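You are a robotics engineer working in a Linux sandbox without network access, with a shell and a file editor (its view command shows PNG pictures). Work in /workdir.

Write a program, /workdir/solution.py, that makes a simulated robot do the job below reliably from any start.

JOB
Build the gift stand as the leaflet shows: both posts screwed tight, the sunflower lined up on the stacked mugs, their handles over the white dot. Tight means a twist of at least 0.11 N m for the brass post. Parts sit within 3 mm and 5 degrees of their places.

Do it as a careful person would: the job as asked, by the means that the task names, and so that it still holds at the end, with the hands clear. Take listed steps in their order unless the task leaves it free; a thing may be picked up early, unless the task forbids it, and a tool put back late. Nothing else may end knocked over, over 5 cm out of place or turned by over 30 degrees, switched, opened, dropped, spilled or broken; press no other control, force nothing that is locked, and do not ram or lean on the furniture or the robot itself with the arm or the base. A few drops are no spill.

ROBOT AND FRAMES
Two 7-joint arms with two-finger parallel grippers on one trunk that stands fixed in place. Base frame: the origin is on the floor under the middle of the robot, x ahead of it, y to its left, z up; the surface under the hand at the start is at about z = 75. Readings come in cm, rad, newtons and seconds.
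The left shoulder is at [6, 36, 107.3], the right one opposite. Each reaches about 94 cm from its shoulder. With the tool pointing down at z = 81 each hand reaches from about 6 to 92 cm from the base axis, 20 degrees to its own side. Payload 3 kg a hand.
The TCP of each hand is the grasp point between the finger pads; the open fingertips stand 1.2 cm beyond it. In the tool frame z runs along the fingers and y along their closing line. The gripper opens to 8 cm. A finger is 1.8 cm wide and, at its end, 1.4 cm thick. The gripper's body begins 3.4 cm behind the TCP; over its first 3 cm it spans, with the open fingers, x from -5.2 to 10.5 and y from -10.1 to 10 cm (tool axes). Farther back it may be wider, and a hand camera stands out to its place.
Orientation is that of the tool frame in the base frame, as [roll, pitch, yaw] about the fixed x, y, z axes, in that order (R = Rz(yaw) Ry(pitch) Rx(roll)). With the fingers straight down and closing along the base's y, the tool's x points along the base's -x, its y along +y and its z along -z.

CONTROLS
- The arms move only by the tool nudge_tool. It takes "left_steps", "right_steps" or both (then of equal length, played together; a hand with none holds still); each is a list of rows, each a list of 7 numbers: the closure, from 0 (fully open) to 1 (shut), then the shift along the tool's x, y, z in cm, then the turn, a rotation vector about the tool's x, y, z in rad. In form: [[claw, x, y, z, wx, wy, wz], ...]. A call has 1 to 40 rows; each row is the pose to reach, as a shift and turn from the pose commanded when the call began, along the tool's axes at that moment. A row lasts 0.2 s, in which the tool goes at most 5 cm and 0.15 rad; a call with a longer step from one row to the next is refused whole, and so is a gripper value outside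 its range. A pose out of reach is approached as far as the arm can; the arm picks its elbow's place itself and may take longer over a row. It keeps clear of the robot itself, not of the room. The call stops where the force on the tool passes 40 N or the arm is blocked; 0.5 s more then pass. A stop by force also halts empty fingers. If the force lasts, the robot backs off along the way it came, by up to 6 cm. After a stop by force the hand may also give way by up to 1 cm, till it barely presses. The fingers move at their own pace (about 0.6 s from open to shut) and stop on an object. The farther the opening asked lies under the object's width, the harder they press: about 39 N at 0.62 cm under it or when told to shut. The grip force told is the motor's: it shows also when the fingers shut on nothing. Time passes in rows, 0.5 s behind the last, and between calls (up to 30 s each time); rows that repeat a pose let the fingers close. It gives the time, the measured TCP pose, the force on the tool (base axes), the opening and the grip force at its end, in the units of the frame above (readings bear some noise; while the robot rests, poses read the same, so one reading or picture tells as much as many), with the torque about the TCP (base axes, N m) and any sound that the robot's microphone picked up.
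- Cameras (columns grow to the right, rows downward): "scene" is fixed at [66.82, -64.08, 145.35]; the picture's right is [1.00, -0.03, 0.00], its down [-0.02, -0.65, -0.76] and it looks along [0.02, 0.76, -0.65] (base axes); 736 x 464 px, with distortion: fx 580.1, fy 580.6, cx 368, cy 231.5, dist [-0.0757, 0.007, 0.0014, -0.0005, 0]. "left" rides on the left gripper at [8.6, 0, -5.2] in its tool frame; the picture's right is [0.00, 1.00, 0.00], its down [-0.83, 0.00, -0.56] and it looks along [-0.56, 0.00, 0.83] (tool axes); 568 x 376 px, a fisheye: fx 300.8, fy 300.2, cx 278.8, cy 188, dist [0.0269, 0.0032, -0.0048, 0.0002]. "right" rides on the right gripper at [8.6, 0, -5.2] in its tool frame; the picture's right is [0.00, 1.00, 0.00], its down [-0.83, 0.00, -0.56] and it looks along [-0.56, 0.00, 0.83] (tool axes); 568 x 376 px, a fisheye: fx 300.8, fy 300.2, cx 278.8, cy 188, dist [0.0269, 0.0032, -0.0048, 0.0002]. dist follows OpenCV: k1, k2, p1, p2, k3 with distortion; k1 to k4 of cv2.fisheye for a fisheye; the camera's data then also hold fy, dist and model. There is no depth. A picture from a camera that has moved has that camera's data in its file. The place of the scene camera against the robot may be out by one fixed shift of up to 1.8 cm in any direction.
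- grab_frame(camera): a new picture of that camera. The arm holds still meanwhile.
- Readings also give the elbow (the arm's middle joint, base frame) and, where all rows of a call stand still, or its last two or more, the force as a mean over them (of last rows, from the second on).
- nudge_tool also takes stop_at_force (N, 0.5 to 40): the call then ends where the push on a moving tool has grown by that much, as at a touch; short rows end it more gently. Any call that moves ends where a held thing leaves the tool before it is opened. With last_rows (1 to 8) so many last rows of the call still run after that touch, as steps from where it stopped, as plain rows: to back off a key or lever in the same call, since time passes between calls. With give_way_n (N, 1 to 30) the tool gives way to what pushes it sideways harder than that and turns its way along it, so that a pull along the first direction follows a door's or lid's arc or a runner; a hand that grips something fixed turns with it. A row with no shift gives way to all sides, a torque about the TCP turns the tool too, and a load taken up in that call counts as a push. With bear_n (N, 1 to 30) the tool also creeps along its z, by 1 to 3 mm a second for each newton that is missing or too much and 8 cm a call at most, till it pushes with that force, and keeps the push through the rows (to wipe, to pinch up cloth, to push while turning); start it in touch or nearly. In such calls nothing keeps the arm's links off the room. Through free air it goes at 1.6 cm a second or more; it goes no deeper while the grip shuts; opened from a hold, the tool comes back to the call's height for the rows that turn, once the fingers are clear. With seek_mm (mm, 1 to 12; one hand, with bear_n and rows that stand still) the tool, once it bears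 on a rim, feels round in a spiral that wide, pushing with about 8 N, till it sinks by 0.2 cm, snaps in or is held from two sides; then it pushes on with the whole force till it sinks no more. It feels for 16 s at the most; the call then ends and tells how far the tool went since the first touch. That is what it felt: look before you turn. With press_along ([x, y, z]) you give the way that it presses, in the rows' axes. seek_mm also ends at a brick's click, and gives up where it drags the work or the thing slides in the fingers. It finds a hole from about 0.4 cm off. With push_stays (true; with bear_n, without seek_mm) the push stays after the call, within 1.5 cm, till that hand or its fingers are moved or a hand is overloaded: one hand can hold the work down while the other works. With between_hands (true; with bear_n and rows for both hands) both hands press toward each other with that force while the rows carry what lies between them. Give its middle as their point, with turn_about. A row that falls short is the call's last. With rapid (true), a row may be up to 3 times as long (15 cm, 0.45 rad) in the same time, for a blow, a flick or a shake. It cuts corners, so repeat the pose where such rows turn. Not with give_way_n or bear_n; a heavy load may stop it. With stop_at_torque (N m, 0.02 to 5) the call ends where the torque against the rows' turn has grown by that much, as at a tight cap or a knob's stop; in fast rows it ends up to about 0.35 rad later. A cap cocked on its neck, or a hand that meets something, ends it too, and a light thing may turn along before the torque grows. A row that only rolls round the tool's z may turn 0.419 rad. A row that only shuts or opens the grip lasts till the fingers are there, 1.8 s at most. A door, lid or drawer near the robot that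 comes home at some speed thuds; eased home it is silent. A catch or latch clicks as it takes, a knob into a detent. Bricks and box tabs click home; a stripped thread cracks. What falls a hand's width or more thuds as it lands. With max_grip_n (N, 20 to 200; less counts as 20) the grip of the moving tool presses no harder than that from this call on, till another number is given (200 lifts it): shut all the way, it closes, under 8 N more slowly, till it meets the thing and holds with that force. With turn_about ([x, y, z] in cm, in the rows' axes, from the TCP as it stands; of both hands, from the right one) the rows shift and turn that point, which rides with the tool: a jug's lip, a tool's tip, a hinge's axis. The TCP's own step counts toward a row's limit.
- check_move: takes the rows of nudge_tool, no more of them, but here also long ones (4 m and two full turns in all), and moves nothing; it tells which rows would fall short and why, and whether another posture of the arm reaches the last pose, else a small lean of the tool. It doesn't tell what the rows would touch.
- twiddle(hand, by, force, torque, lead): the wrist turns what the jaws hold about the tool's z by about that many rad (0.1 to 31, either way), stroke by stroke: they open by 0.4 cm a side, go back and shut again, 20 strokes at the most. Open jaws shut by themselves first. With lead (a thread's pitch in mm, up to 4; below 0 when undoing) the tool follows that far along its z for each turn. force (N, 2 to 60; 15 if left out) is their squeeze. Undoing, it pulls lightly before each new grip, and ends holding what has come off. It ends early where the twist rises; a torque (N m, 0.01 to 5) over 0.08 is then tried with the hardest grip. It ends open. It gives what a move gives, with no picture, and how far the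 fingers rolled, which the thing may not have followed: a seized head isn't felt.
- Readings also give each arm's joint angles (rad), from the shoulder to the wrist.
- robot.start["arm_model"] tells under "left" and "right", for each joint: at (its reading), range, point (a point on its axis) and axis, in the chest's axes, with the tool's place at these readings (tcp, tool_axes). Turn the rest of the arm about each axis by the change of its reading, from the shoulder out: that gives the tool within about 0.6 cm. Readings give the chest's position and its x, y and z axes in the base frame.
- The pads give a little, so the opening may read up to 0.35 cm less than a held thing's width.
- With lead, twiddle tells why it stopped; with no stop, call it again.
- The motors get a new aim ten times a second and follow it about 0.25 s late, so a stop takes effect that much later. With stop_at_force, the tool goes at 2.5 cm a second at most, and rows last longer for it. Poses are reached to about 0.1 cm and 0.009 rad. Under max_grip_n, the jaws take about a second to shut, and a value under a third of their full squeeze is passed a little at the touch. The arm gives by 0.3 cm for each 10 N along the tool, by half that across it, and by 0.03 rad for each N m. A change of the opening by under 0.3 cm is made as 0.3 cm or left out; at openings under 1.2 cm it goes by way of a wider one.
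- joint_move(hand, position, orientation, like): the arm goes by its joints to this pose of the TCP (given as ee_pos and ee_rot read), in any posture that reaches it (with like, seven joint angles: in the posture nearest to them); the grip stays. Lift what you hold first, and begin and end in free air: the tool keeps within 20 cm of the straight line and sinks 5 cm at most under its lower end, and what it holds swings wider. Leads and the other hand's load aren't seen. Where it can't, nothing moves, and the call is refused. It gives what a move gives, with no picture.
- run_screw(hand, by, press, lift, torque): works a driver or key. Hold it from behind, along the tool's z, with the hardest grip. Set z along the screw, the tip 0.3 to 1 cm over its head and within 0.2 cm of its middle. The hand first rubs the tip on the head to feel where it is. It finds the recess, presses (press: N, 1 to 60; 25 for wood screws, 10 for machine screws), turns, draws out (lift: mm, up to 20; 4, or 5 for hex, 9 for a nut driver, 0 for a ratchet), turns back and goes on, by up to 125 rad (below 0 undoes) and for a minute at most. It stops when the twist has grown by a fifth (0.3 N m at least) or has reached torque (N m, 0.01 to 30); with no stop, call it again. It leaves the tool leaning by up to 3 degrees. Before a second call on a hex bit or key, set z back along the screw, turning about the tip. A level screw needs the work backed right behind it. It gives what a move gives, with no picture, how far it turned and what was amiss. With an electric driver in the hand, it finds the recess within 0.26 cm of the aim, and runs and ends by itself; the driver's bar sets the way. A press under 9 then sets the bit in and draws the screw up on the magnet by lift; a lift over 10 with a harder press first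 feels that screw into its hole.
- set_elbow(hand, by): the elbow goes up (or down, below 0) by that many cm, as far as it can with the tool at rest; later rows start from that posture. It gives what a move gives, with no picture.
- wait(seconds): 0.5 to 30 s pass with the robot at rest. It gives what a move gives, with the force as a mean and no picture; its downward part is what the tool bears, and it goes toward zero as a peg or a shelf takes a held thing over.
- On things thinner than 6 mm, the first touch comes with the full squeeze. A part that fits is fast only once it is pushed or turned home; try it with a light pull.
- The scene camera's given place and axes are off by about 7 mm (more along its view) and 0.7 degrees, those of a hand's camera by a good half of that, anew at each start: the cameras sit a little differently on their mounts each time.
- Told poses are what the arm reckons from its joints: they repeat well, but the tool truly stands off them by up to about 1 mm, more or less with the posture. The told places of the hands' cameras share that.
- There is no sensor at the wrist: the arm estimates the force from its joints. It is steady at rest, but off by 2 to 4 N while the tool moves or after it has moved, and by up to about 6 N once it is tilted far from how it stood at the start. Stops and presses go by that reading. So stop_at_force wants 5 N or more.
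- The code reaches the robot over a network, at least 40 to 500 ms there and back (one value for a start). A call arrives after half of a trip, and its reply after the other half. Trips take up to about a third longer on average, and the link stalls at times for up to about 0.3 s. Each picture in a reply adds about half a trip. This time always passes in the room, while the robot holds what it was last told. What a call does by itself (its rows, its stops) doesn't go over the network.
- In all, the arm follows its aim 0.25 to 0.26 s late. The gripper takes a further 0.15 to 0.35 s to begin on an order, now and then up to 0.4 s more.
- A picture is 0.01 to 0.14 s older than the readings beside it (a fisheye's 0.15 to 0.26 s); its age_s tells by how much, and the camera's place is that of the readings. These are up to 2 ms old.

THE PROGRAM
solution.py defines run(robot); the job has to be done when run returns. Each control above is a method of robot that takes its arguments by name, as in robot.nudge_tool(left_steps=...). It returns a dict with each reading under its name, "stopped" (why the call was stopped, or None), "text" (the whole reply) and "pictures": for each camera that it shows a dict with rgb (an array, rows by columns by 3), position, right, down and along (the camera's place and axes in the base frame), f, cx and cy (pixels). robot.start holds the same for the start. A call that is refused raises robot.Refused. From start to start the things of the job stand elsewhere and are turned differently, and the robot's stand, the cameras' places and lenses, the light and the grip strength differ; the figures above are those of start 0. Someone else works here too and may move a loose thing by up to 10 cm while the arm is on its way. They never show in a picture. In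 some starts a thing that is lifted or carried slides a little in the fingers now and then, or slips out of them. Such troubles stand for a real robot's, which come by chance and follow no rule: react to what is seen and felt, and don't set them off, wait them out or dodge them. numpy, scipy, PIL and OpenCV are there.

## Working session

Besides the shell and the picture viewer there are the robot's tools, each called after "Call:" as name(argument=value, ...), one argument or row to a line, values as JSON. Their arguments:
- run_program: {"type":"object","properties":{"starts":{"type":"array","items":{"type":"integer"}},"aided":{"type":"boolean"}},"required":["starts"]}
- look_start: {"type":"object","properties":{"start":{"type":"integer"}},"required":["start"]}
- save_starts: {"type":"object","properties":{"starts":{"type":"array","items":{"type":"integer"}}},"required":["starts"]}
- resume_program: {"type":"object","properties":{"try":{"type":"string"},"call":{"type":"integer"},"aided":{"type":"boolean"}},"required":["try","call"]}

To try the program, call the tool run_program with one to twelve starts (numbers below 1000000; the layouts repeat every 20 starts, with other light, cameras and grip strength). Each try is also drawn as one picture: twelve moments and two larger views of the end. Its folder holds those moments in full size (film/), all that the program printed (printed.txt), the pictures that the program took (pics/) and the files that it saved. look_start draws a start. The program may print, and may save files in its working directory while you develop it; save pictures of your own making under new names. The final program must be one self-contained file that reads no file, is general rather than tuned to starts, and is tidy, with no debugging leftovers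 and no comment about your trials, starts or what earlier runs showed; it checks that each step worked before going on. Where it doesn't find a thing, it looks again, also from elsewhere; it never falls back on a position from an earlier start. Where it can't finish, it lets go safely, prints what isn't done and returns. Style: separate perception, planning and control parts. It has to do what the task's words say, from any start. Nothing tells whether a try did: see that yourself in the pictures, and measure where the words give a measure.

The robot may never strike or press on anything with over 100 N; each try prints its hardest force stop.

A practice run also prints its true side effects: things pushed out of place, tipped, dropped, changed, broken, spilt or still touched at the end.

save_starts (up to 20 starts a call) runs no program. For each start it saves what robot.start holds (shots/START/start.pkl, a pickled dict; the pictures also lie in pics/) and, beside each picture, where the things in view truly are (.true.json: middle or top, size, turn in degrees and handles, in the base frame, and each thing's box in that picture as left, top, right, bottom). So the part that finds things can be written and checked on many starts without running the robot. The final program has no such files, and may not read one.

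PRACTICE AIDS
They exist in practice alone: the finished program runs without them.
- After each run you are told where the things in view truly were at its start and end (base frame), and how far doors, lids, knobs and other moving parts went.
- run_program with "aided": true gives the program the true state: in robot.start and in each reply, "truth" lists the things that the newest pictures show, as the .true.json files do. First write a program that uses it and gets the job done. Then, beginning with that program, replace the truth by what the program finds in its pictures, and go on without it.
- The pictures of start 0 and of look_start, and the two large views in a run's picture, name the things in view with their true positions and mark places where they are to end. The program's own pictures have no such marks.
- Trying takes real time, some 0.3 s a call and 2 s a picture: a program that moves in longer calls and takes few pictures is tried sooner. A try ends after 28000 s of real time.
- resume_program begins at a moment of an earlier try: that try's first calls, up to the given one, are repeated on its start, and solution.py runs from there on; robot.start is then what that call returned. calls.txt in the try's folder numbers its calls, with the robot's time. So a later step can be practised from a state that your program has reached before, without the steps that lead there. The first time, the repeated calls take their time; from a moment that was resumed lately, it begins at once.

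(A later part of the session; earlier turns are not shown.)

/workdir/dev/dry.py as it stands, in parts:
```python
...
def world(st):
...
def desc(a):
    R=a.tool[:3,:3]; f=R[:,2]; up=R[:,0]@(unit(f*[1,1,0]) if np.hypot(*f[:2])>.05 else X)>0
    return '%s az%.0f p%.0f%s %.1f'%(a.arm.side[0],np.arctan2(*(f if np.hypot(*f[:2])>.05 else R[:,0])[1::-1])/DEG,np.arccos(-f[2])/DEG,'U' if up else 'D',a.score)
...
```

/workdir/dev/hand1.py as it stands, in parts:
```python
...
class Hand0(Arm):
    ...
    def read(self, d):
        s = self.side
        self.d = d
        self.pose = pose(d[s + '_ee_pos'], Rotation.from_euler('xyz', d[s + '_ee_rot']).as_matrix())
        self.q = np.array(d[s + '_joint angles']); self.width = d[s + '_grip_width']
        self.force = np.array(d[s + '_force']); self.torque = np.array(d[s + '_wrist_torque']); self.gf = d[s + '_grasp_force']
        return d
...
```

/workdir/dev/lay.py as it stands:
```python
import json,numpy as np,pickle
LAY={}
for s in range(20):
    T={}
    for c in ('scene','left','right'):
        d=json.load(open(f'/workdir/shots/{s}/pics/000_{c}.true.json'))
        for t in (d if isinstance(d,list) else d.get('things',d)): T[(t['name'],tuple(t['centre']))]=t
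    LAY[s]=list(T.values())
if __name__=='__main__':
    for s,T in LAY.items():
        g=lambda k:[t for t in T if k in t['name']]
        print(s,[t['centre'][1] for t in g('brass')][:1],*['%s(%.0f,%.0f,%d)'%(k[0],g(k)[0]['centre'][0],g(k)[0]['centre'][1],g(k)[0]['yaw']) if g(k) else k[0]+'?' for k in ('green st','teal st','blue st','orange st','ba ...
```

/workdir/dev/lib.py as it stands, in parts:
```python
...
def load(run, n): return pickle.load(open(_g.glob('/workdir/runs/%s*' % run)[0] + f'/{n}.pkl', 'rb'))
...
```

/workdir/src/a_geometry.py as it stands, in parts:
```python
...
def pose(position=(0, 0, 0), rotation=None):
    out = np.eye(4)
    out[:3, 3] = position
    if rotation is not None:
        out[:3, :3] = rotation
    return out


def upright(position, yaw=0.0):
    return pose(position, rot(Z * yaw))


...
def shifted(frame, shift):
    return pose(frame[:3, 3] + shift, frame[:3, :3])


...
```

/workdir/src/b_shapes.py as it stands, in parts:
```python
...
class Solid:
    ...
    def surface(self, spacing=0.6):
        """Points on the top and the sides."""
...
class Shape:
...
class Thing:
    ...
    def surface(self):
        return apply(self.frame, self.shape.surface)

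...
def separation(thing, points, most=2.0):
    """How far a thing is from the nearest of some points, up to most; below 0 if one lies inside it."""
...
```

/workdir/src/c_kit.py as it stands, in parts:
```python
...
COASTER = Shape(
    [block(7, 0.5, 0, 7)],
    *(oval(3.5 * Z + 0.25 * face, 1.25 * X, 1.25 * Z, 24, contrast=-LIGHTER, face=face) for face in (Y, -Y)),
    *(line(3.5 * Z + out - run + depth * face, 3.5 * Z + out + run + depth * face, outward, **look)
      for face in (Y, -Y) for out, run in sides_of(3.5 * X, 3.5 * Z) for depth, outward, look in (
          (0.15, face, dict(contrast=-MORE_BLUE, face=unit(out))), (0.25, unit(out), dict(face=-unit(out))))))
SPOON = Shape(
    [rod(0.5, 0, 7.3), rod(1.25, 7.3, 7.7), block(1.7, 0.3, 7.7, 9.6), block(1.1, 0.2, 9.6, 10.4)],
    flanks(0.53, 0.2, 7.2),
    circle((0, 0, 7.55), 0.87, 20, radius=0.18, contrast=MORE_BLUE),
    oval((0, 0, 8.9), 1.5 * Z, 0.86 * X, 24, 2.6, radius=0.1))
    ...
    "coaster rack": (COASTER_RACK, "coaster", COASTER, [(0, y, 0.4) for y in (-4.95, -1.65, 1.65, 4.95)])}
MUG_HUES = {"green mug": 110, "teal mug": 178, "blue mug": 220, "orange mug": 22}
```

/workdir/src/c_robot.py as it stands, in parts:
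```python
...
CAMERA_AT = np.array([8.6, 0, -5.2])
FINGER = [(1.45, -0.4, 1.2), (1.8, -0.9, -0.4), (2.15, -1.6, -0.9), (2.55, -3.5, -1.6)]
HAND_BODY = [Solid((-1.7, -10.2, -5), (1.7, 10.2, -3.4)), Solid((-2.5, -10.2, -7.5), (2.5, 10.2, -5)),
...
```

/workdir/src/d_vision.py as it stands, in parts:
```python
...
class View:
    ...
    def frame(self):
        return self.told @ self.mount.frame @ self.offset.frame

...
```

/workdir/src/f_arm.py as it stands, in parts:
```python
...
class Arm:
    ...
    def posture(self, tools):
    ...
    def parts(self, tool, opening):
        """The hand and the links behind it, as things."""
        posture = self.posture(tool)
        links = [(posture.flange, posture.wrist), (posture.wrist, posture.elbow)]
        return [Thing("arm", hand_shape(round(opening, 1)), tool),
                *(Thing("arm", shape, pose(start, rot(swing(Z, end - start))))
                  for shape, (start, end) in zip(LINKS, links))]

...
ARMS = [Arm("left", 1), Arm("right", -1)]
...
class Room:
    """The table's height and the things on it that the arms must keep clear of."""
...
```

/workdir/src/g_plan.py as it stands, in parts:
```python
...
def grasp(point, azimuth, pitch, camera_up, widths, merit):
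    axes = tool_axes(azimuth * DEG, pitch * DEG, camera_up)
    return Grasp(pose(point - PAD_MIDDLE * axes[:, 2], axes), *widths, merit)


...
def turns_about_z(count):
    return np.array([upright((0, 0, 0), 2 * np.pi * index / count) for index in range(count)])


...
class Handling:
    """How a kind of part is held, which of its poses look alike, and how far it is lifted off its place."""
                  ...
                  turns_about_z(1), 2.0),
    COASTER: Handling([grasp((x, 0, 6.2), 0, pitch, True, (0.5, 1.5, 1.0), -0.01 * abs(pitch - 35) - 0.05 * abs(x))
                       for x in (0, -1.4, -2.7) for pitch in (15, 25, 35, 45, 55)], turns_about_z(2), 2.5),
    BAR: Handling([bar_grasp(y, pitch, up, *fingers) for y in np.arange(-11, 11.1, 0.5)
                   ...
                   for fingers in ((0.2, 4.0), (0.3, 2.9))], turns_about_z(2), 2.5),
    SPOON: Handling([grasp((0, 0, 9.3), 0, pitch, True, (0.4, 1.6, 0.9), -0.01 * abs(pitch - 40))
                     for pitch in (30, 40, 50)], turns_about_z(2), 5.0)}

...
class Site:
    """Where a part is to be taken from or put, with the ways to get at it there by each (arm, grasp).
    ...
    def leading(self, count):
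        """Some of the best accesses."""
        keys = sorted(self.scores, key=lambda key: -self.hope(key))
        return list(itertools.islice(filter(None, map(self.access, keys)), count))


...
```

```bash
cd /workdir && cat dev/lib.py dev/data.py dev/surv.py dev/hand1.py dev/e2.py; ls runs; cat py; ./py dev/lay.py
```

```text
import glob as _g, pickle, sys, time
for _f in sorted(_g.glob('/workdir/src/*.py')): exec(compile(open(_f).read(), _f, 'exec'))
np.set_printoptions(precision=2, suppress=True, linewidth=180)
def load(run, n): return pickle.load(open(_g.glob('/workdir/runs/%s*' % run)[0] + f'/{n}.pkl', 'rb'))
def bgr(im, g=0.75): return (255 * np.clip(im[:, :, ::-1], 0, 1) ** g).astype(np.uint8).copy()
def overlay(view, things, sc=3, crop=True, pad=15, size=None):
    trs = [trace(view, t) for t in things]
    px = np.concatenate([t.pixels for t in trs] + [view.project(t.surface()) for t in things if crop == 'all'])
    h, w = view.image.shape[:2]; x0, y0, x1, y1 = 0, 0, w, h
    if crop and len(px):
        x0, y0 = np.clip(px.min(0) - pad, 0, [w - 2, h - 2]).astype(int); x1, y1 = np.clip(px.max(0) + pad, [x0 + 1, y0 + 1], [w, h]).astype(int)
    if size: sc = min(size[0] / (x1 - x0), size[1] / (y1 - y0))
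    im = cv2.resize(bgr(view.image[y0:y1, x0:x1]), None, fx=sc, fy=sc, interpolation=cv2.INTER_CUBIC)
    for t in trs:
        if not len(t.points): continue
        m, c = nearest_edges(view, t, 2)
        for p, mi, ci in zip(t.pixels, m, c):
            q = ((p - [x0, y0] + 0.5) * sc - 0.5)
            cv2.circle(im, tuple((q * 16).astype(int).tolist()), 18, (0, 255, 0) if ci > 0.3 and abs(mi) < 0.9 else (0, 0, 255), -1, cv2.LINE_AA, 4)
    if size: im = np.pad(im, ((0, max(0, size[1] - im.shape[0])), (0, max(0, size[0] - im.shape[1])), (0, 0)))[:size[1], :size[0]]
    return im
def grid(view, o, a, b, ar, br, s=50, g=0.75, step=1):
    o, a, b = map(lambda x: np.array(x, float), (o, a, b))
    P = o + (ar[0] + np.arange(int((ar[1] - ar[0]) * s)) / s)[None, :, None] * a + (br[1] - np.arange(int((br[1] - br[0]) * s)) / s)[:, None, None] * b
    im = bgr(cv2.remap(view.image, view.project(P).astype(np.float32), None, cv2.INTER_CUBIC), g)
    for u in range(int(np.ceil(ar[0])), int(ar[1]) + 1, step):
        x = int(round((u - ar[0]) * s)); cv2.putText(im, str(u), (x + 2, 12), 0, 0.4, (0, 255, 255), 1)
        for v in range(int(np.ceil(br[0])), int(br[1]) + 1, step): cv2.drawMarker(im, (x, int(round((br[1] - v) * s))), (0, 0, 255), 0, 5, 1)
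    for v in range(int(np.ceil(br[0])), int(br[1]) + 1, step): cv2.putText(im, str(v), (2, int((br[1] - v) * s) - 2), 0, 0.4, (0, 255, 255), 1)
    return im
def hst(ims):
    h = max(i.shape[0] for i in ims); return np.hstack([np.pad(i, ((0, h - i.shape[0]), (0, 4), (0, 0))) for i in ims])
def vst(ims):
    w = max(i.shape[1] for i in ims); return np.vstack([np.pad(i, ((0, 4), (0, w - i.shape[1]), (0, 0))) for i in ims])
def sheet(ims, cols, name='a'): cv2.imwrite(f'/workdir/v/{name}.png', vst([hst(ims[i:i + cols]) for i in range(0, len(ims), cols)]))
def tw(f): return np.r_[f[:3, 3], rotvec_of(f) / DEG]
from lib import *
import os,copy
RUNS={'006':0,'013':0,'014_start1/':5,'014_start7/':10,'014_start10/':0,'014_start15/':0,'014_start16/':0,'014_start19/':0}
def rdir(r): return _g.glob('/workdir/runs/%s*'%r.rstrip('/') if not r.endswith('/') else '/workdir/runs/'+r)[0]
import glob as _g
def raw(r):
    return {os.path.basename(f)[:-4]:pickle.load(open(f,'rb')) for f in sorted(_g.glob(rdir(r)+'/[lr]*.pkl'))}
def tool_of(v):
    a=np.arctan2(.56,.83); a=0.5970
    return v.told@inverse(pose((8.6,0,-5.2),np.array([[0,1,0],[-np.cos(a),0,-np.sin(a)],[-np.sin(a),0,np.cos(a)]]).T))
def calibrated(r,verbose=False):
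    D=raw(r); M={'l':Offset(),'r':Offset()}
    V={n:View(d,M[n[0]]) for n,d in D.items()}
    base=Thing('base',BASE,upright((81.9,3.5+RUNS[r],77)))
    use=[n for n in V if len(trace(V[n],base).points)>150 and n not in ('l9','l10','l11','l14') and not (r=='006' and n in('r0','r1'))]
    fit([(V[n],base) for n in use],{M['l']:spread(.4,.8,.01,.01),M['r']:spread(.4,.8,.01,.01)},(14,14,12,10,8,6,5,4,3))
    use=[n for n in use if support([V[n]],base)>0.4]
    sp={M['l']:spread(.4,.8,.01,.01),M['r']:spread(.4,.8,.01,.01),base:spread(1,1,.001,.05)}
    sp.update({V[n].offset:spread(.06,.06,.001,.001) for n in use})
    pairs=[(V[n],base) for n in use]
    fit(pairs,sp,(3,2,2))
    for n in use:
        v=copy.copy(V[n]); v.offset=Offset(); pairs.append((v,Thing('p',PADS,tool_of(v))))
        V[n].offset.frame=pose()
    fit(pairs,sp,(8,6,5,4,3,2,2,2))
    if verbose:
        print(r,'base',tw(base.frame),'L',tw(M['l'].frame),'R',tw(M['r'].frame),[(n,round(float(support([V[n]],base)),1)) for n in use if support([V[n]],base)<.8],len(use))
    truth={}
    for d in D.values():
        for t in d['truth'] or []: truth[(t['name'],tuple(np.round(t['centre'])))]=t
    return V,base,list(truth.values()),use
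if __name__=='__main__':
    for r in RUNS: calibrated(r,True)
def quick(r):
    D=raw(r); cal,b=pickle.load(open('/workdir/dev/cal.pkl','rb'))[r]; M={'l':Offset(),'r':Offset()}; V={}; W={}
    for n,d in D.items():
        V[n]=View(d,M[n[0]],[],W); V[n].arms=[Thing('hand',hand_shape(8),tool_of(V[n]))]; M[n[0]].frame,V[n].offset.frame=cal[n]
    truth={}
    for d in D.values():
        for t in d['truth'] or []: truth[(t['name'],tuple(np.round(t['centre'])))]=t
    return V,Thing('base',BASE,b),list(truth.values())
from data import *
for r in list(RUNS)[1:][int(sys.argv[1])::2]:
    D=raw(r); M={'l':Offset(),'r':Offset()}; W={}; t0=time.time()
    st=int(rdir(r).split('start')[1].strip('/')); S=pickle.load(open(f'shots/{st}/start.pkl','rb'))
    sv=View(S['pictures']['scene'],Offset(),[],W); out=[r]
    def rep(n,c,k=2): out.append('%s %s %s'%(n,' '.join('%.2f'%x[0] for x in c[:k]),tw(c[0][1].frame)[[0,1,5]].round(1)))
    c=candidates([sv],Thing('base',BASE,upright(TABLE_GUESS+2*Z)),TABLE_REACH); base=c[0][1]; rep('scene',c)
    V=[View(d,M[n[0]],[],W) for n,d in D.items() if n[1]!='0']; tools=[tool_of(v) for v in V]
    for v,t in zip(V,tools): v.arms=[Thing('hand',hand_shape(8),t)]
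    calibrate(V,tools,base); W['base']=base; rep('base',[(min(support([v],base) for v in V),base)])
    T=TABLE_GUESS*[1,1,0]+(base.position[2]-2)*Z
    for n,(sh,pn,ps,pl) in RACKS.items():
        c=candidates(V,Thing(n,Shape(sh.solids,sh.outline,*(moved(ps.outline[::3],pose(p)) for p in pl)),upright(T)),TABLE_REACH,np.pi/2); rep(n[:4],c); W[n]=Thing(n,sh,c[0][1].frame)
        for i,p in enumerate(pl): W[pn+str(i)]=Thing(pn+str(i),ps,W[n].frame@pose(p))
        out.append(str(np.round([settle(V,W[pn+str(i)],.03) for i in range(len(pl))],1)))
    c=candidates(V,Thing('mug',MUG,upright(T)),TABLE_REACH,0)
    for _,t in c: t.frame=next(sweep(V,MUG,t.frame,0,np.pi,.25))[1]
    c=best_first([(settle(V,t),t) for _,t in c]); out.append(str(np.round([x[0] for x in c[3:5]],2))); W.update({'m%d'%i:c[i][1] for i in range(4)})
    c=best_first(candidates(V,Thing('bar',BAR,upright(T)),TABLE_REACH,np.pi/2)+candidates(V,Thing('bar',BAR,upright(T+1.2*Z)),TABLE_REACH,np.pi/2)); rep('bar',c); W['bar']=c[0][1]
    rep('rest',candidates(V,Thing('rest',BAR_REST,upright(T)),TABLE_REACH))
    rep('leaf',candidates(V,Thing('l',LEAFLET,pose(base.position+[18,0,-2],rot(Y*LEAFLET_LEAN))),(10,20),.35))
    print(' | '.join(out),round(time.time()-t0))


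import pickle
np.set_printoptions(precision=2, suppress=True, linewidth=200)
class Hand0(Arm):
    def __init__(self, robot, side):
        self.robot, self.side = robot, side
        self.sign = 1 if side == 'left' else -1
        self.closure = 0.0
        self.read(robot.start); self.aim = self.pose.copy()
    def read(self, d):
        s = self.side
        self.d = d
        self.pose = pose(d[s + '_ee_pos'], Rotation.from_euler('xyz', d[s + '_ee_rot']).as_matrix())
        self.q = np.array(d[s + '_joint angles']); self.width = d[s + '_grip_width']
        self.force = np.array(d[s + '_force']); self.torque = np.array(d[s + '_wrist_torque']); self.gf = d[s + '_grasp_force']
        return d
    def rows(self, poses, closures):
        rel = [inverse(self.aim) @ p for p in poses]
        return [[float(c), *map(float, r[:3, 3]), *map(float, rotvec_of(r))] for r, c in zip(rel, closures)]
    def run(self, poses, closures=None, **kw):
        closures = [self.closure] * len(poses) if closures is None else closures
        for i in range(0, len(poses), 40):
            rows = self.rows(poses[i:i + 40], closures[i:i + 40])
            d = self.read(self.robot.nudge_tool(**{self.side + '_steps': rows}, **kw))
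            self.closure = rows[-1][0]; self.aim = poses[i:i + 40][-1].copy()
            if d['stopped'] or gap(self.aim, self.pose)[0] > 0.5 or gap(self.aim, self.pose)[1] > 0.04 or 'bear_n' in kw or 'give_way_n' in kw:
                print('   off:', np.round(gap(self.aim, self.pose), 2), str(d['stopped'])[:100])
                self.aim = self.pose.copy()
                break
        return d
    def go(self, *ways, step=3.5, turn=0.13, **kw): return self.run(self.path([self.aim, *ways], step, turn), **kw)
    def check(self, *ways):
        ps = self.path([self.aim, *ways], 20, 0.5)
        return self.robot.check_move(**{self.side + '_steps': self.rows(ps, [self.closure] * len(ps))})
    def grip(self, width, **kw): return self.run([self.aim], [1 - width / 8], **kw)
    def snap(self, name=None, cam=None):
        d = self.robot.grab_frame(camera=cam or self.side); pic = d['pictures'][cam or self.side]
        self.truth = d.get('truth')
        keep = {k: v for k, v in self.d.items() if k not in ('pictures', 'truth')}
        if name: pickle.dump(dict(pic, T=self.pose, width=self.width, truth=d.get('truth'), reply=keep, side=self.side), open(name + '.pkl', 'wb'))
        return pic
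def near(truth, name, p):
    c = [t for t in truth or [] if name in t['name']]
    if not c: return None
    t = min(c, key=lambda t: np.linalg.norm(np.array(t['centre']) - p))
    return t['centre'], t['yaw'], t['tilt'], t['foot_top_z']
A = lambda p, az, pi, up=True: pose(p, tool_axes(az * DEG, pi * DEG, up))
def eye_pose(eye, az, pi, up):
    R = tool_axes(az * DEG, pi * DEG, up); return pose(np.array(eye, float) - R @ [8.6, 0, -5.2], R)
def run(robot):
    L, R = Hand0(robot, 'left'), Hand0(robot, 'right')
    s = [t for t in robot.start['truth'] if 'brass post' in t['name']][0]['centre'][1] + 17
    x0, y0 = 81.9, 3.5 + s
    L.snap('l0'); R.snap('r0')
    R.go(A([48, -38, 106], 0, 0, False))
    for n, e, az, pi, up in (('l1', (-20, 8, 106), -15, 0, 0), ('l2', (-6, 18, 107), -105, 0, 0), ('l3', (-2, 14, 112), -10, 34, 1), ('l4', (-16, 10, 109), -10, 34, 1)):
        L.go(eye_pose(np.add(e, (x0, y0, 0)), az, pi, up)); robot.wait(seconds=0.5); L.snap(n)
    L.go(A([50, 42, 106], 0, 34))
    for n, e, az, pi, up in (('r1', (-24, -24, 106), 30, 0, 0), ('r2', (-10, -34, 108), 100, 0, 0), ('r3', (-2, -12, 113), 15, 34, 1), ('r4', (-15, -10, 110), 15, 34, 1)):
        R.go(eye_pose(np.add(e, (x0, y0, 0)), az, pi, up)); robot.wait(seconds=0.5); R.snap(n)
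    if abs(robot.start['left_ee_pos'][0] - 59.92) < .02:
        R.go(A([58, -8, 104], 0, 0, True))
        L.go(eye_pose((58, 16, 108), -90, 45, False))
        for k, (az, w) in enumerate(((0, 8), (90, 8), (90, 3), (90, 0), (45, 0))):
            R.go(A([58, -8, 104], -az, 0, True)); R.grip(w); robot.wait(seconds=0.5); L.snap('g%d' % k)
        R.go(A([58, -8, 108], 90, 60, False)); R.grip(3); robot.wait(seconds=0.5); L.snap('g5')
002_start1
003_start0
004_start0
005_start7
006_start0
007_start0
007_start1
007_start2
007_start3
008_start0
009_start0
010_start0
011_start0
012_start0
012_start1
012_start10
012_start15
012_start16
012_start3
012_start7
012_start8
013_start0
014_start1
014_start10
014_start15
014_start16
014_start19
014_start7
#!/bin/bash
cd /workdir; PYTHONPATH=$PYTHONPATH:/workdir/dev:/workdir OMP_NUM_THREADS=1 OPENBLAS_NUM_THREADS=1 exec python3 "$@"
0 [-17.0] g(78,27,169) t(65,10,-80) b(90,26,25) o(67,23,-113) b(72,4,-90) {75.0}
1 [-12.0] g(78,28,-113) t(62,15,140) b(89,30,110) o(67,27,91) b(75,-7,179) {75.0}
2 [-17.0] g(75,26,-100) t(65,9,-95) b(90,23,82) o(63,21,-32) b(72,4,-90) {75.0}
3 [-17.0] g(76,22,163) t(62,16,-158) b(94,27,-17) o(64,25,178) b(72,4,-90) {75.0}
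4 [-17.0] g(80,24,-42) t(63,10,107) b(89,24,83) o(61,25,-72) b(72,4,-90) {75.0}
5 [-17.0] g(75,22,-155) t(60,8,14) b(91,24,165) o(63,19,-67) b(72,4,-90) {75.0}
6 [-17.0] g(72,24,-54) t(62,9,123) b(93,17,86) o(60,22,44) b(72,3,-89) {75.0}
7 [-7.0] g(82,33,89) t(63,22,-122) b(92,34,157) o(67,34,-161) b(72,16,-91) {75.0}
8 [-12.0] g(77,31,-71) t(61,16,-121) b(94,24,-96) o(63,27,-152) b(71,8,-86) {75.0}
9 [-17.0] g(77,23,171) t(64,15,0) b(93,24,-154) o(66,24,24) b(72,4,-90) {75.0}
10 [-17.0] g(76,24,-55) t(62,7,164) b(90,22,-108) o(66,17,-9) b(78,-23,-171) {75.0}
11 [-7.0] g(78,34,-50) t(64,22,115) b(94,35,-178) o(64,33,-58) b(72,13,-93) {75.0}
12 [-17.0] g(72,27,-92) t(65,17,-84) b(85,24,-166) o(64,27,-83) b(72,2,-88) {75.0}
13 [-12.0] g(81,28,-111) t(60,15,42) b(92,28,33) o(70,28,-77) b(72,8,-90) {75.0}
14 [-12.0] g(81,29,99) t(61,14,-9) b(93,28,40) o(70,30,-33) b(72,8,-90) {75.0}
15 [-17.0] g(78,23,-47) t(65,13,-41) b(92,24,157) o(60,28,60) b(70,-12,1) {75.0}
16 [-17.0] g(75,23,-52) t(61,11,28) b(94,20,88) o(71,14,-9) b(78,-23,172) {75.0}
17 [-17.0] g(75,24,7) t(62,10,-179) b(87,25,2) o(65,26,-11) b(72,4,-90) {75.0}
18 [-17.0] g(76,24,-46) t(64,11,-88) b(89,24,-171) o(63,21,-178) b(72,5,-86) {75.0}
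19 [-17.0] g(71,23,-27) t(61,10,54) b(94,18,-17) o(60,22,147) b(71,2,-83) {75.0}
```

View /workdir/start0/pics/000_scene.png

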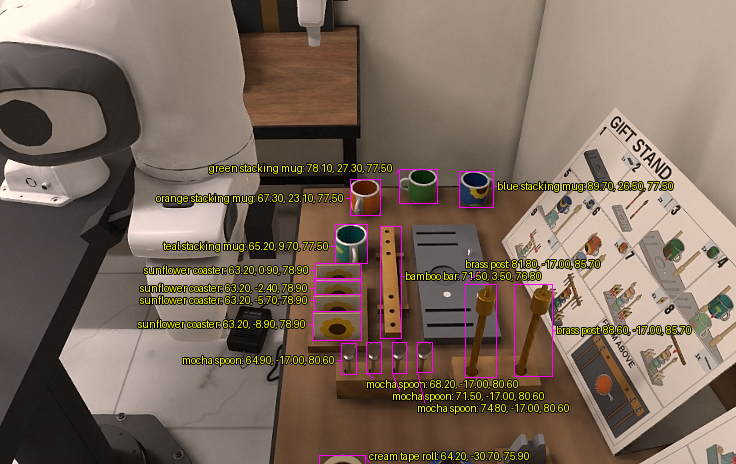

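```bash
cd /workdir && cat > dev/why.py <<'EOF'
from dry import *
def why(W,skip,arm,tool,opening):
    out=[]
    for k,part in enumerate(arm.parts(tool,opening)):
        for j,s in enumerate(part.shape.solids):
            sh=Thing('x',Shape([s]),part.frame)
            for n,t in W.items():
                if n!=skip:
                    d=separation(sh,t.surface(),1.0)
                    if d<.6: out.append((round(d,2),k,j,n))
    return sorted(out)[:3], round(float(arm.posture(tool).ease),2)
if __name__=='__main__':
    W=world(0); B=W['base'].frame
    for i,p in enumerate(STUDS): W['post %d'%(i+1)].frame=B@pose((*p,0))
    for k,n in enumerate(MUG_HUES): W[n].frame=B@upright((*RECESS,-.3+4.6*k),-np.pi/2)
    for x in (0,-1.4,-2.7):
      for p in (15,25,35,45,55):
        g=grasp((x,0,6.2),0,p,True,(.5,1.5,1),0)
        print('pick',x,p,why(W,'coaster 1',ARMS[1],W['coaster 1'].frame@g.tool,1.5), 'put',why(W,'coaster 1',ARMS[1],B@pose((*SLOTS[1],-1.2))@g.tool,1.0))
EOF
./py dev/why.py; ls v | head -50; ls runs/013_start0 runs/008_start0
```

```text
pick 0 15 ([(0.17, 0, 6, 'coaster 2'), (0.48, 0, 8, 'spoon 1'), (0.5, 0, 5, 'coaster 2')], 0.45) put ([(-2.47, 0, 10, 'orange mug'), (-1.51, 0, 10, 'blue mug'), (-1.23, 0, 9, 'blue mug')], 1.0)
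pick 0 25 ([(0.15, 0, 6, 'coaster 2'), (0.5, 0, 5, 'coaster 2'), (0.52, 0, 7, 'coaster 2')], 0.28) put ([(-1.53, 0, 10, 'orange mug'), (-1.39, 0, 10, 'blue mug'), (-1.21, 0, 9, 'blue mug')], 0.81)
pick 0 35 ([(0.15, 0, 6, 'coaster 2'), (0.2, 0, 7, 'coaster 2'), (0.5, 0, 5, 'coaster 2')], 0.31) put ([(-1.08, 0, 9, 'blue mug'), (-0.78, 0, 8, 'blue mug'), (-0.77, 0, 8, 'teal mug')], 0.46)
pick 0 45 ([(0.05, 0, 7, 'coaster 2'), (0.15, 0, 6, 'coaster 2'), (0.5, 0, 5, 'coaster 2')], 0.53) put ([(-0.8, 0, 8, 'teal mug'), (-0.71, 0, 8, 'blue mug'), (-0.37, 0, 9, 'blue mug')], 0.44)
pick 0 55 ([(-0.22, 0, 7, 'coaster 2'), (0.15, 0, 6, 'coaster 2'), (0.32, 0, 8, 'coaster 2')], 0.97) put ([(-0.27, 0, 8, 'teal mug'), (0.03, 0, 8, 'blue mug'), (0.32, 0, 9, 'blue mug')], 0.51)
pick -1.4 15 ([(0.2, 0, 6, 'coaster 2'), (0.5, 0, 5, 'coaster 2')], 0.41) put ([(-1.72, 0, 10, 'orange mug'), (-1.16, 0, 9, 'blue mug'), (-1.14, 0, 10, 'blue mug')], 1.0)
pick -1.4 25 ([(0.15, 0, 6, 'coaster 2'), (0.5, 0, 5, 'coaster 2'), (0.5, 0, 7, 'coaster 2')], 0.29) put ([(-0.78, 0, 9, 'blue mug'), (-0.75, 0, 8, 'blue mug'), (-0.73, 0, 8, 'teal mug')], 0.74)
pick -1.4 35 ([(0.15, 0, 6, 'coaster 2'), (0.32, 0, 7, 'coaster 2'), (0.5, 0, 5, 'coaster 2')], 0.31) put ([(-0.2, 0, 8, 'blue mug'), (-0.18, 0, 8, 'teal mug'), (0.03, 0, 9, 'blue mug')], 0.44)
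pick -1.4 45 ([(0.02, 0, 7, 'coaster 2'), (0.15, 0, 6, 'coaster 2'), (0.5, 0, 5, 'coaster 2')], 0.56) put ([(0.23, 0, 8, 'teal mug'), (0.26, 0, 8, 'blue mug')], 0.43)
pick -1.4 55 ([(-0.25, 0, 7, 'coaster 2'), (0.15, 0, 6, 'coaster 2'), (0.5, 0, 5, 'coaster 2')], 1.0) put ([], 0.54)
pick -2.7 15 ([(0.23, 0, 6, 'coaster 2'), (0.5, 0, 5, 'coaster 2')], 0.37) put ([(-0.65, 0, 10, 'blue mug'), (-0.63, 0, 9, 'blue mug'), (-0.61, 0, 10, 'orange mug')], 1.0)
pick -2.7 25 ([(0.17, 0, 6, 'coaster 2'), (0.5, 0, 5, 'coaster 2')], 0.29) put ([(0.2, 0, 8, 'blue mug'), (0.22, 0, 9, 'blue mug'), (0.25, 0, 8, 'teal mug')], 0.68)
pick -2.7 35 ([(0.15, 0, 6, 'coaster 2'), (0.5, 0, 5, 'coaster 2')], 0.32) put ([], 0.42)
pick -2.7 45 ([(0.15, 0, 6, 'coaster 2'), (0.5, 0, 5, 'coaster 2')], 0.59) put ([], 0.43)
pick -2.7 55 ([(0.15, 0, 6, 'coaster 2'), (0.5, 0, 5, 'coaster 2')], 1.0) put ([], 0.57)
a.png
b.png
sc0.png
sc1.png
sc2.png
sc3.png
runs/008_start0:
at.pkl
calls.txt
film
film.png
h0.pkl
pics
pre.pkl
printed.txt
shut.pkl
solution.py
up.pkl
w0.pkl
w1.pkl

runs/013_start0:
calls.txt
film
film.png
g0.pkl
g1.pkl
g2.pkl
g3.pkl
g4.pkl
g5.pkl
l0.pkl
l1.pkl
l2.pkl
l3.pkl
l4.pkl
pics
printed.txt
r0.pkl
r1.pkl
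r2.pkl
r3.pkl
r4.pkl
solution.py
```

```bash
cd /workdir && cat runs/011_start0/printed.txt | tail -25 | cut -c1-220; tail -5 runs/011_start0/calls.txt | cut -c1-200; ./py - <<'EOF'
import pickle
d=pickle.load(open('runs/013_start0/l1.pkl','rb'))
print({k:(v if k!='rgb' and k not in('truth','reply') else '..') for k,v in d.items() if k!='T'})
print(d['reply']['text'])
print(list(d['reply']))
EOF
```

```text
(0, 0) Tz 0.02 ye 0.004 48.0 77.1 [81.9, 3.5] -90.0 2.14
(0, 1) Tz 0.05 ye -0.005 27.0 77.0 [81.9, 3.5] -90.0 2.14
(0, 2) Tz -0.12 ye 0.001 8.0 77.0 [81.9, 3.5] -90.0 2.14
(1, 0) Tz 0.01 ye 0.001 -13.0 77.0 [81.9, 3.5] -90.0 2.14
(1, 1) Tz 0.0 ye -0.003 -33.0 77.0 [81.9, 3.5] -90.0 2.14
(1, 2) Tz 0.03 ye -0.002 -53.0 77.0 [81.9, 3.5] -90.0 2.14
(2, 0) Tz 0.17 ye 0.004 -71.0 77.0 [81.9, 3.5] -90.0 2.14
(2, 1) Tz 0.56 ye 0.013 -82.0 77.0 [81.9, 3.5] -90.0 2.14
(2, 2) Tz 0.53 ye 0.014 -82.0 77.0 [81.9, 3.5] -90.0 2.14
(3, 0) Tz 0.39 ye 0.011 -82.0 77.0 [81.9, 3.5] -90.0 2.14
(3, 1) Tz 0.42 ye 0.013 -82.0 77.0 [81.9, 3.5] -90.0 2.14
(3, 2) Tz 0.41 ye 0.014 -82.0 77.0 [81.9, 3.5] -90.0 2.14
(4, 0) Tz 0.37 ye 0.014 -82.0 77.0 [81.9, 3.5] -90.0 2.14
(4, 1) Tz 0.52 ye 0.015 -82.0 77.0 [81.9, 3.5] -90.0 2.14
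(4, 2) Tz 0.43 ye 0.016 -82.0 77.0 [81.9, 3.5] -90.0 2.14
212 280.4 s grab_frame
213 282.0 s nudge_tool
214 282.1 s grab_frame
215 283.7 s nudge_tool
216 283.8 s grab_frame
{'position': array([ 61.9 ,  11.51, 106.05]), 'right': array([0.2603, 0.9656, 0.0034]), 'down': array([ 0.7996, -0.2176,  0.5597]), 'along': array([ 0.5412, -0.143 , -0.8287]), 'f': 300.8, 'cx': 278.8, 'cy': 188.0, 'fy': 300.2, 'dist': array([ 0.0269,  0.0032, -0.0048,  0.0002]), 'model': 'fisheye', 'age_s': 0.217, 'rgb': '..', 'width': 8.0, 'truth': '..', 'reply': '..', 'side': 'left'}
time_s: 4.0
left_ee_pos: [70.21, 9.24, 100.83]
left_ee_rot: [3.138, -0.005, 2.878]
left_force: [0.1, 0.4, 0.5]
left_wrist_torque: [-0.17, -0.07, 0.03]
left_grip_width: 8.0
left_grasp_force: 0.1
left_joint angles: [0.278, 0.518, 0.148, 1.504, -0.084, 1.131, 0.178]
left_elbow: [27.51, 28.62, 130.7]
right_ee_pos: [47.95, -37.96, 106.02]
right_ee_rot: [-3.142, 0.002, -3.138]
right_force: [-1.0, 0.3, 0.6]
right_wrist_torque: [0.02, -0.13, 0.02]
right_grip_width: 8.0
right_grasp_force: 0.0
right_joint angles: [0.007, -0.375, -0.051, 2.496, -0.023, 1.019, -0.033]
right_elbow: [2.11, -36.4, 139.7]
left joints allow a turn about the tool's z of: [4.189, -2.094]
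chest position: [-0.02, 0.02, 107.3]
chest axes: [[1.0, 0.0, 0.0002], [0.0, 1.0, -0.0002], [-0.0002, 0.0002, 1.0]]
['stopped', 'text', 'time_s', 'left_ee_pos', 'left_ee_rot', 'left_force', 'left_wrist_torque', 'left_grip_width', 'left_grasp_force', 'left_joint angles', 'left_elbow', 'right_ee_pos', 'right_ee_rot', 'right_force', 'right_wrist_torque', 'right_grip_width', 'right_grasp_force', 'right_joint angles', 'right_elbow', "left joints allow a turn about the tool's z of", 'chest position', 'chest axes']
```

```bash
cd /workdir && ./py - <<'EOF'
import re
def sub(f,a,b):
    s=open(f).read(); assert s.count(a)==1,(f,a,s.count(a)); open(f,'w').write(s.replace(a,b))
sub('src/c_robot.py',"FINGER = [(1.45, -0.4, 1.2), (1.8, -0.9, -0.4), (2.15, -1.6, -0.9), (2.55, -3.5, -1.6)]","FINGER = [(1.45, -0.5, 1.2), (1.75, -1.1, -0.5), (2.1, -1.8, -1.1), (2.5, -3.5, -1.8)]")
sub('src/g_plan.py',"""    COASTER: Handling([grasp((x, 0, 6.2), 0, pitch, True, (0.5, 1.5, 1.0), -0.01 * abs(pitch - 35) - 0.05 * abs(x))
                       for x in (0, -1.4, -2.7) for pitch in (15, 25, 35, 45, 55)], turns_about_z(2), 2.5),""",
"""    COASTER: Handling([grasp((x, 0, 6.35), 0, pitch, True, (0.5, 1.4, 1.0), -0.01 * abs(pitch - 40))
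                       for x in (-2.0, -2.8) for pitch in (25, 35, 45, 55)], turns_about_z(1), 2.5),""")
sub('src/g_plan.py',"""    SPOON: Handling([grasp((0, 0, 9.3), 0, pitch, True, (0.4, 1.6, 0.9), -0.01 * abs(pitch - 40))
                     for pitch in (30, 40, 50)], turns_about_z(2), 5.0)}""",
"""    SPOON: Handling([grasp((0, 0, 9.2), 0, pitch, True, (0.4, 1.8, 1.0), -0.01 * abs(pitch - 40))
                     for pitch in (30, 40, 50)], turns_about_z(1), 5.0)}""")
sub('src/c_kit.py','MUG_HUES = {"green mug": 110, "teal mug": 178, "blue mug": 220, "orange mug": 22}','MUG_HUES = {"green mug": 122, "teal mug": 178, "blue mug": 217, "orange mug": 23}')
EOF
./py dev/dry.py 0 7 | fold -w 220
```

```text
0 6 post 1[r az75 p45U 2.4 > r az15 p45U 2.1]; post 2[r az-30 p35U 2.5 > r az0 p35U 2.5]; green[l az-61 p30D 2.3 > l az40 p30D 1.9]; teal[l az40 p20D 2.3 > l az30 p20D 1.8]; blue STAGE[l az35 p30U 2.4 > l az-65 p30U 2.4 
@[ 86.  25. -75.]]; blue[l az55 p42U 2.4 > l az40 p42U 2.0]; orange[l az-103 p20D 2.4 > l az-80 p20D 2.4]; c1 FAIL(5,0); c2[l az0 p35U 1.8 > l az0 p35U 1.7]; c3[r az0 p55U 1.9 > r az0 p55U 2.2]; c4[r az0 p35U 2.2 > r az0
 p35U 1.9]; bar[l az-90 p40U 2.1 > l az-83 p40U 1.7]; s1[r az0 p30U 1.3 > r az0 p30U 2.2]; s2[l az0 p50U 1.7 > l az0 p50U 0.9]; s3[l az0 p30U 1.8 > l az0 p30U 2.3]; s4[l az0 p50U 1.7 > l az0 p50U 0.8]
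7 6 post 1[l az0 p35U 2.5 > l az45 p35U 2.5]; post 2[r az-15 p45U 2.4 > r az15 p45U 2.1]; green[l az-91 p0D 2.1 > l az90 p0D 2.1]; teal[l az-72 p42U 2.4 > l az-40 p42U 2.1]; blue STAGE[l az7 p30U 2.3 > l az-75 p30U 2.4 @
[84. 32. 75.]]; blue[l az65 p10D 2.4 > l az-100 p10D 2.4]; orange[l az-171 p10D 2.4 > l az-100 p10D 2.4]; c1 FAIL(5,0); c4[r az0 p35U 1.8 > r az0 p35U 1.8]; c2[l az0 p55U 1.9 > l az0 p55U 1.9]; c3[l az0 p35U 2.0 > l az0 
p35U 1.5]; bar[l az-91 p15U 2.1 > l az-69 p16U 1.8]; s4[l az0 p30U 1.7 > l az0 p30U 2.1]; s1[r az0 p50U 1.5 > r az0 p50U 1.1]; s3[l az0 p30U 1.6 > l az0 p30U 2.2]; s2[l az0 p50U 1.6 > l az0 p50U 0.7]
```

```bash
cd /workdir && cat > /tmp/t.py <<'EOF'
from why import *
W=world(0); B=W['base'].frame
for i,p in enumerate(STUDS): W['post %d'%(i+1)].frame=B@pose((*p,0))
for k,n in enumerate(MUG_HUES): W[n].frame=B@upright((*RECESS,-.3+4.6*k),-np.pi/2)
for i in range(4):
  S=Site(Room(75,W.values()),W['coaster 1'].at(B@pose((*SLOTS[i],-1.2))),False,2)
  print(i,[desc(a) for a in S.leading(8)])
for g in HANDLING[COASTER].grasps[4:]:
    t=B@pose((*SLOTS[1],-1.2))@g.tool
    print([why(W,'coaster 1',ARMS[1],shifted(t,d),1.0) for d in (0*Z,2*Z,-5*t[:3,2])])
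EOF
./py /tmp/t.py
```

```text
0 ['r az0 p35U 2.4', 'r az0 p45U 2.4', 'r az0 p45U 2.4', 'r az0 p35U 1.2', 'r az0 p55U 2.3', 'r az0 p55U 2.3', 'r az0 p25U 1.0', 'l az0 p25U 1.0']
1 ['l az0 p25U 1.3', 'l az0 p35U 1.1', 'l az0 p35U 2.3', 'l az0 p45U 2.2', 'l az0 p45U 2.2', 'l az0 p55U 2.2', 'l az0 p55U 2.2', 'r az0 p25U 1.2']
2 ['r az0 p45U 2.3', 'r az0 p55U 2.2', 'r az0 p45U 2.1', 'r az0 p55U 2.1', 'r az0 p35U 2.1', 'l az0 p35U 2.0', 'l az0 p35U 0.9', 'l az0 p45U 2.0']
3 []
[([(0.25, 0, 9, 'blue mug'), (0.28, 0, 8, 'teal mug'), (0.35, 0, 8, 'blue mug')], 0.68), ([(0.26, 0, 8, 'blue mug'), (0.27, 0, 9, 'blue mug'), (0.36, 0, 12, 'post 2')], 0.73), ([], 0.71)]
[([], 0.42), ([], 0.44), ([], 0.43)]
[([], 0.43), ([], 0.43), ([], 0.44)]
[([], 0.57), ([], 0.56), ([], 0.65)]
```

```bash
cd /workdir && ./py - <<'EOF'
def sub(f,a,b):
    s=open(f).read(); assert s.count(a)==1,(f,a,s.count(a)); open(f,'w').write(s.replace(a,b))
sub('src/g_plan.py',"""                       for x in (-2.0, -2.8) for pitch in (25, 35, 45, 55)], turns_about_z(1), 2.5),""",
"""                       for x in () for pitch in (25, 35, 45, 55)]
                      + [grasp((0, 0, 5.9), azimuth, pitch, False, (7.0, 8.0, 7.8), -0.01 * abs(pitch - 10))
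                         for azimuth in (-90, 90) for pitch in (0, 10, 20, 30, 40)], turns_about_z(1), 2.5),""")
sub('src/g_plan.py',"grasp((0, 0, 9.2), 0, pitch, True, (0.4, 1.8, 1.0)","grasp((-0.25, 0, 9.3), 0, pitch, True, (0.4, 1.8, 0.9)")
EOF
(./py dev/dry.py 0 8 | sed 's/.*orange\[[^]]*\]//' ) & (./py dev/dry.py 7 16| sed 's/.*orange\[[^]]*\]//'); wait
```

```text
; c3[r az90 p30D 1.5 > r az90 p30D 2.3]; c1[l az-90 p20D 2.4 > l az-90 p20D 2.4]; c4[r az90 p10D 2.5 > r az90 p10D 2.4]; c2[l az-90 p10D 2.5 > l az-90 p10D 2.5]; bar[l az-90 p40U 2.1 > l az-83 p40U 1.7]; s1[l az0 p50U 1.8 > l az0 p50U 2.1]; s2[l az0 p50U 1.8 > l az0 p50U 1.6]; s3[l az0 p30U 2.1 > l az0 p30U 2.4]; s4[l az0 p30U 1.7 > l az0 p30U 1.4]
; c3[r az90 p30D 1.5 > r az90 p30D 1.9]; c4[r az90 p20D 2.4 > r az90 p20D 2.1]; c1[l az-90 p20D 2.4 > l az-90 p20D 2.4]; c2[l az-90 p10D 2.5 > l az-90 p10D 2.5]; bar[l az-86 p30U 2.2 > l az-80 p31U 1.8]; s1[l az0 p40U 1.9 > l az0 p40U 2.4]; s3[l az0 p40U 1.9 > l az0 p40U 1.7]; s4[l az0 p30U 2.1 > l az0 p30U 2.4]; s2[l az0 p30U 2.0 > l az0 p30U 1.4]
; c1 FAIL(5,0); c4[r az90 p30D 2.3 > r az90 p30D 1.7]; c2[l az-90 p20D 2.4 > l az-90 p20D 2.4]; c3[l az-90 p10D 2.5 > l az-90 p10D 2.5]; bar[l az-91 p15U 2.1 > l az-69 p16U 1.8]; s4[l az0 p30U 2.0 > l az0 p30U 2.3]; s1[r az0 p50U 1.6 > r az0 p50U 1.6]; s3[l az0 p30U 2.0 > l az0 p30U 2.3]; s2[l az0 p30U 1.9 > l az0 p30U 1.4]
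; bar STAGE[r az172 p15U 1.5 > r az45 p15U 2.4 @[ 68.  16. 135.]]; c3[r az90 p30D 1.5 > r az90 p30D 2.3]; c1[l az-90 p20D 2.4 > l az-90 p20D 2.4]; c4[r az90 p10D 2.5 > r az90 p10D 2.4]; c2[l az-90 p10D 2.5 > l az-90 p10D 2.5]; bar[l az45 p40U 2.1 > l az-83 p40U 1.7]; s1[l az0 p50U 1.8 > l az0 p50U 2.1]; s2[l az0 p50U 1.8 > l az0 p50U 1.6]; s3[l az0 p30U 2.1 > l az0 p30U 2.4]; s4[l az0 p30U 1.7 > l az0 p30U 1.4]
```

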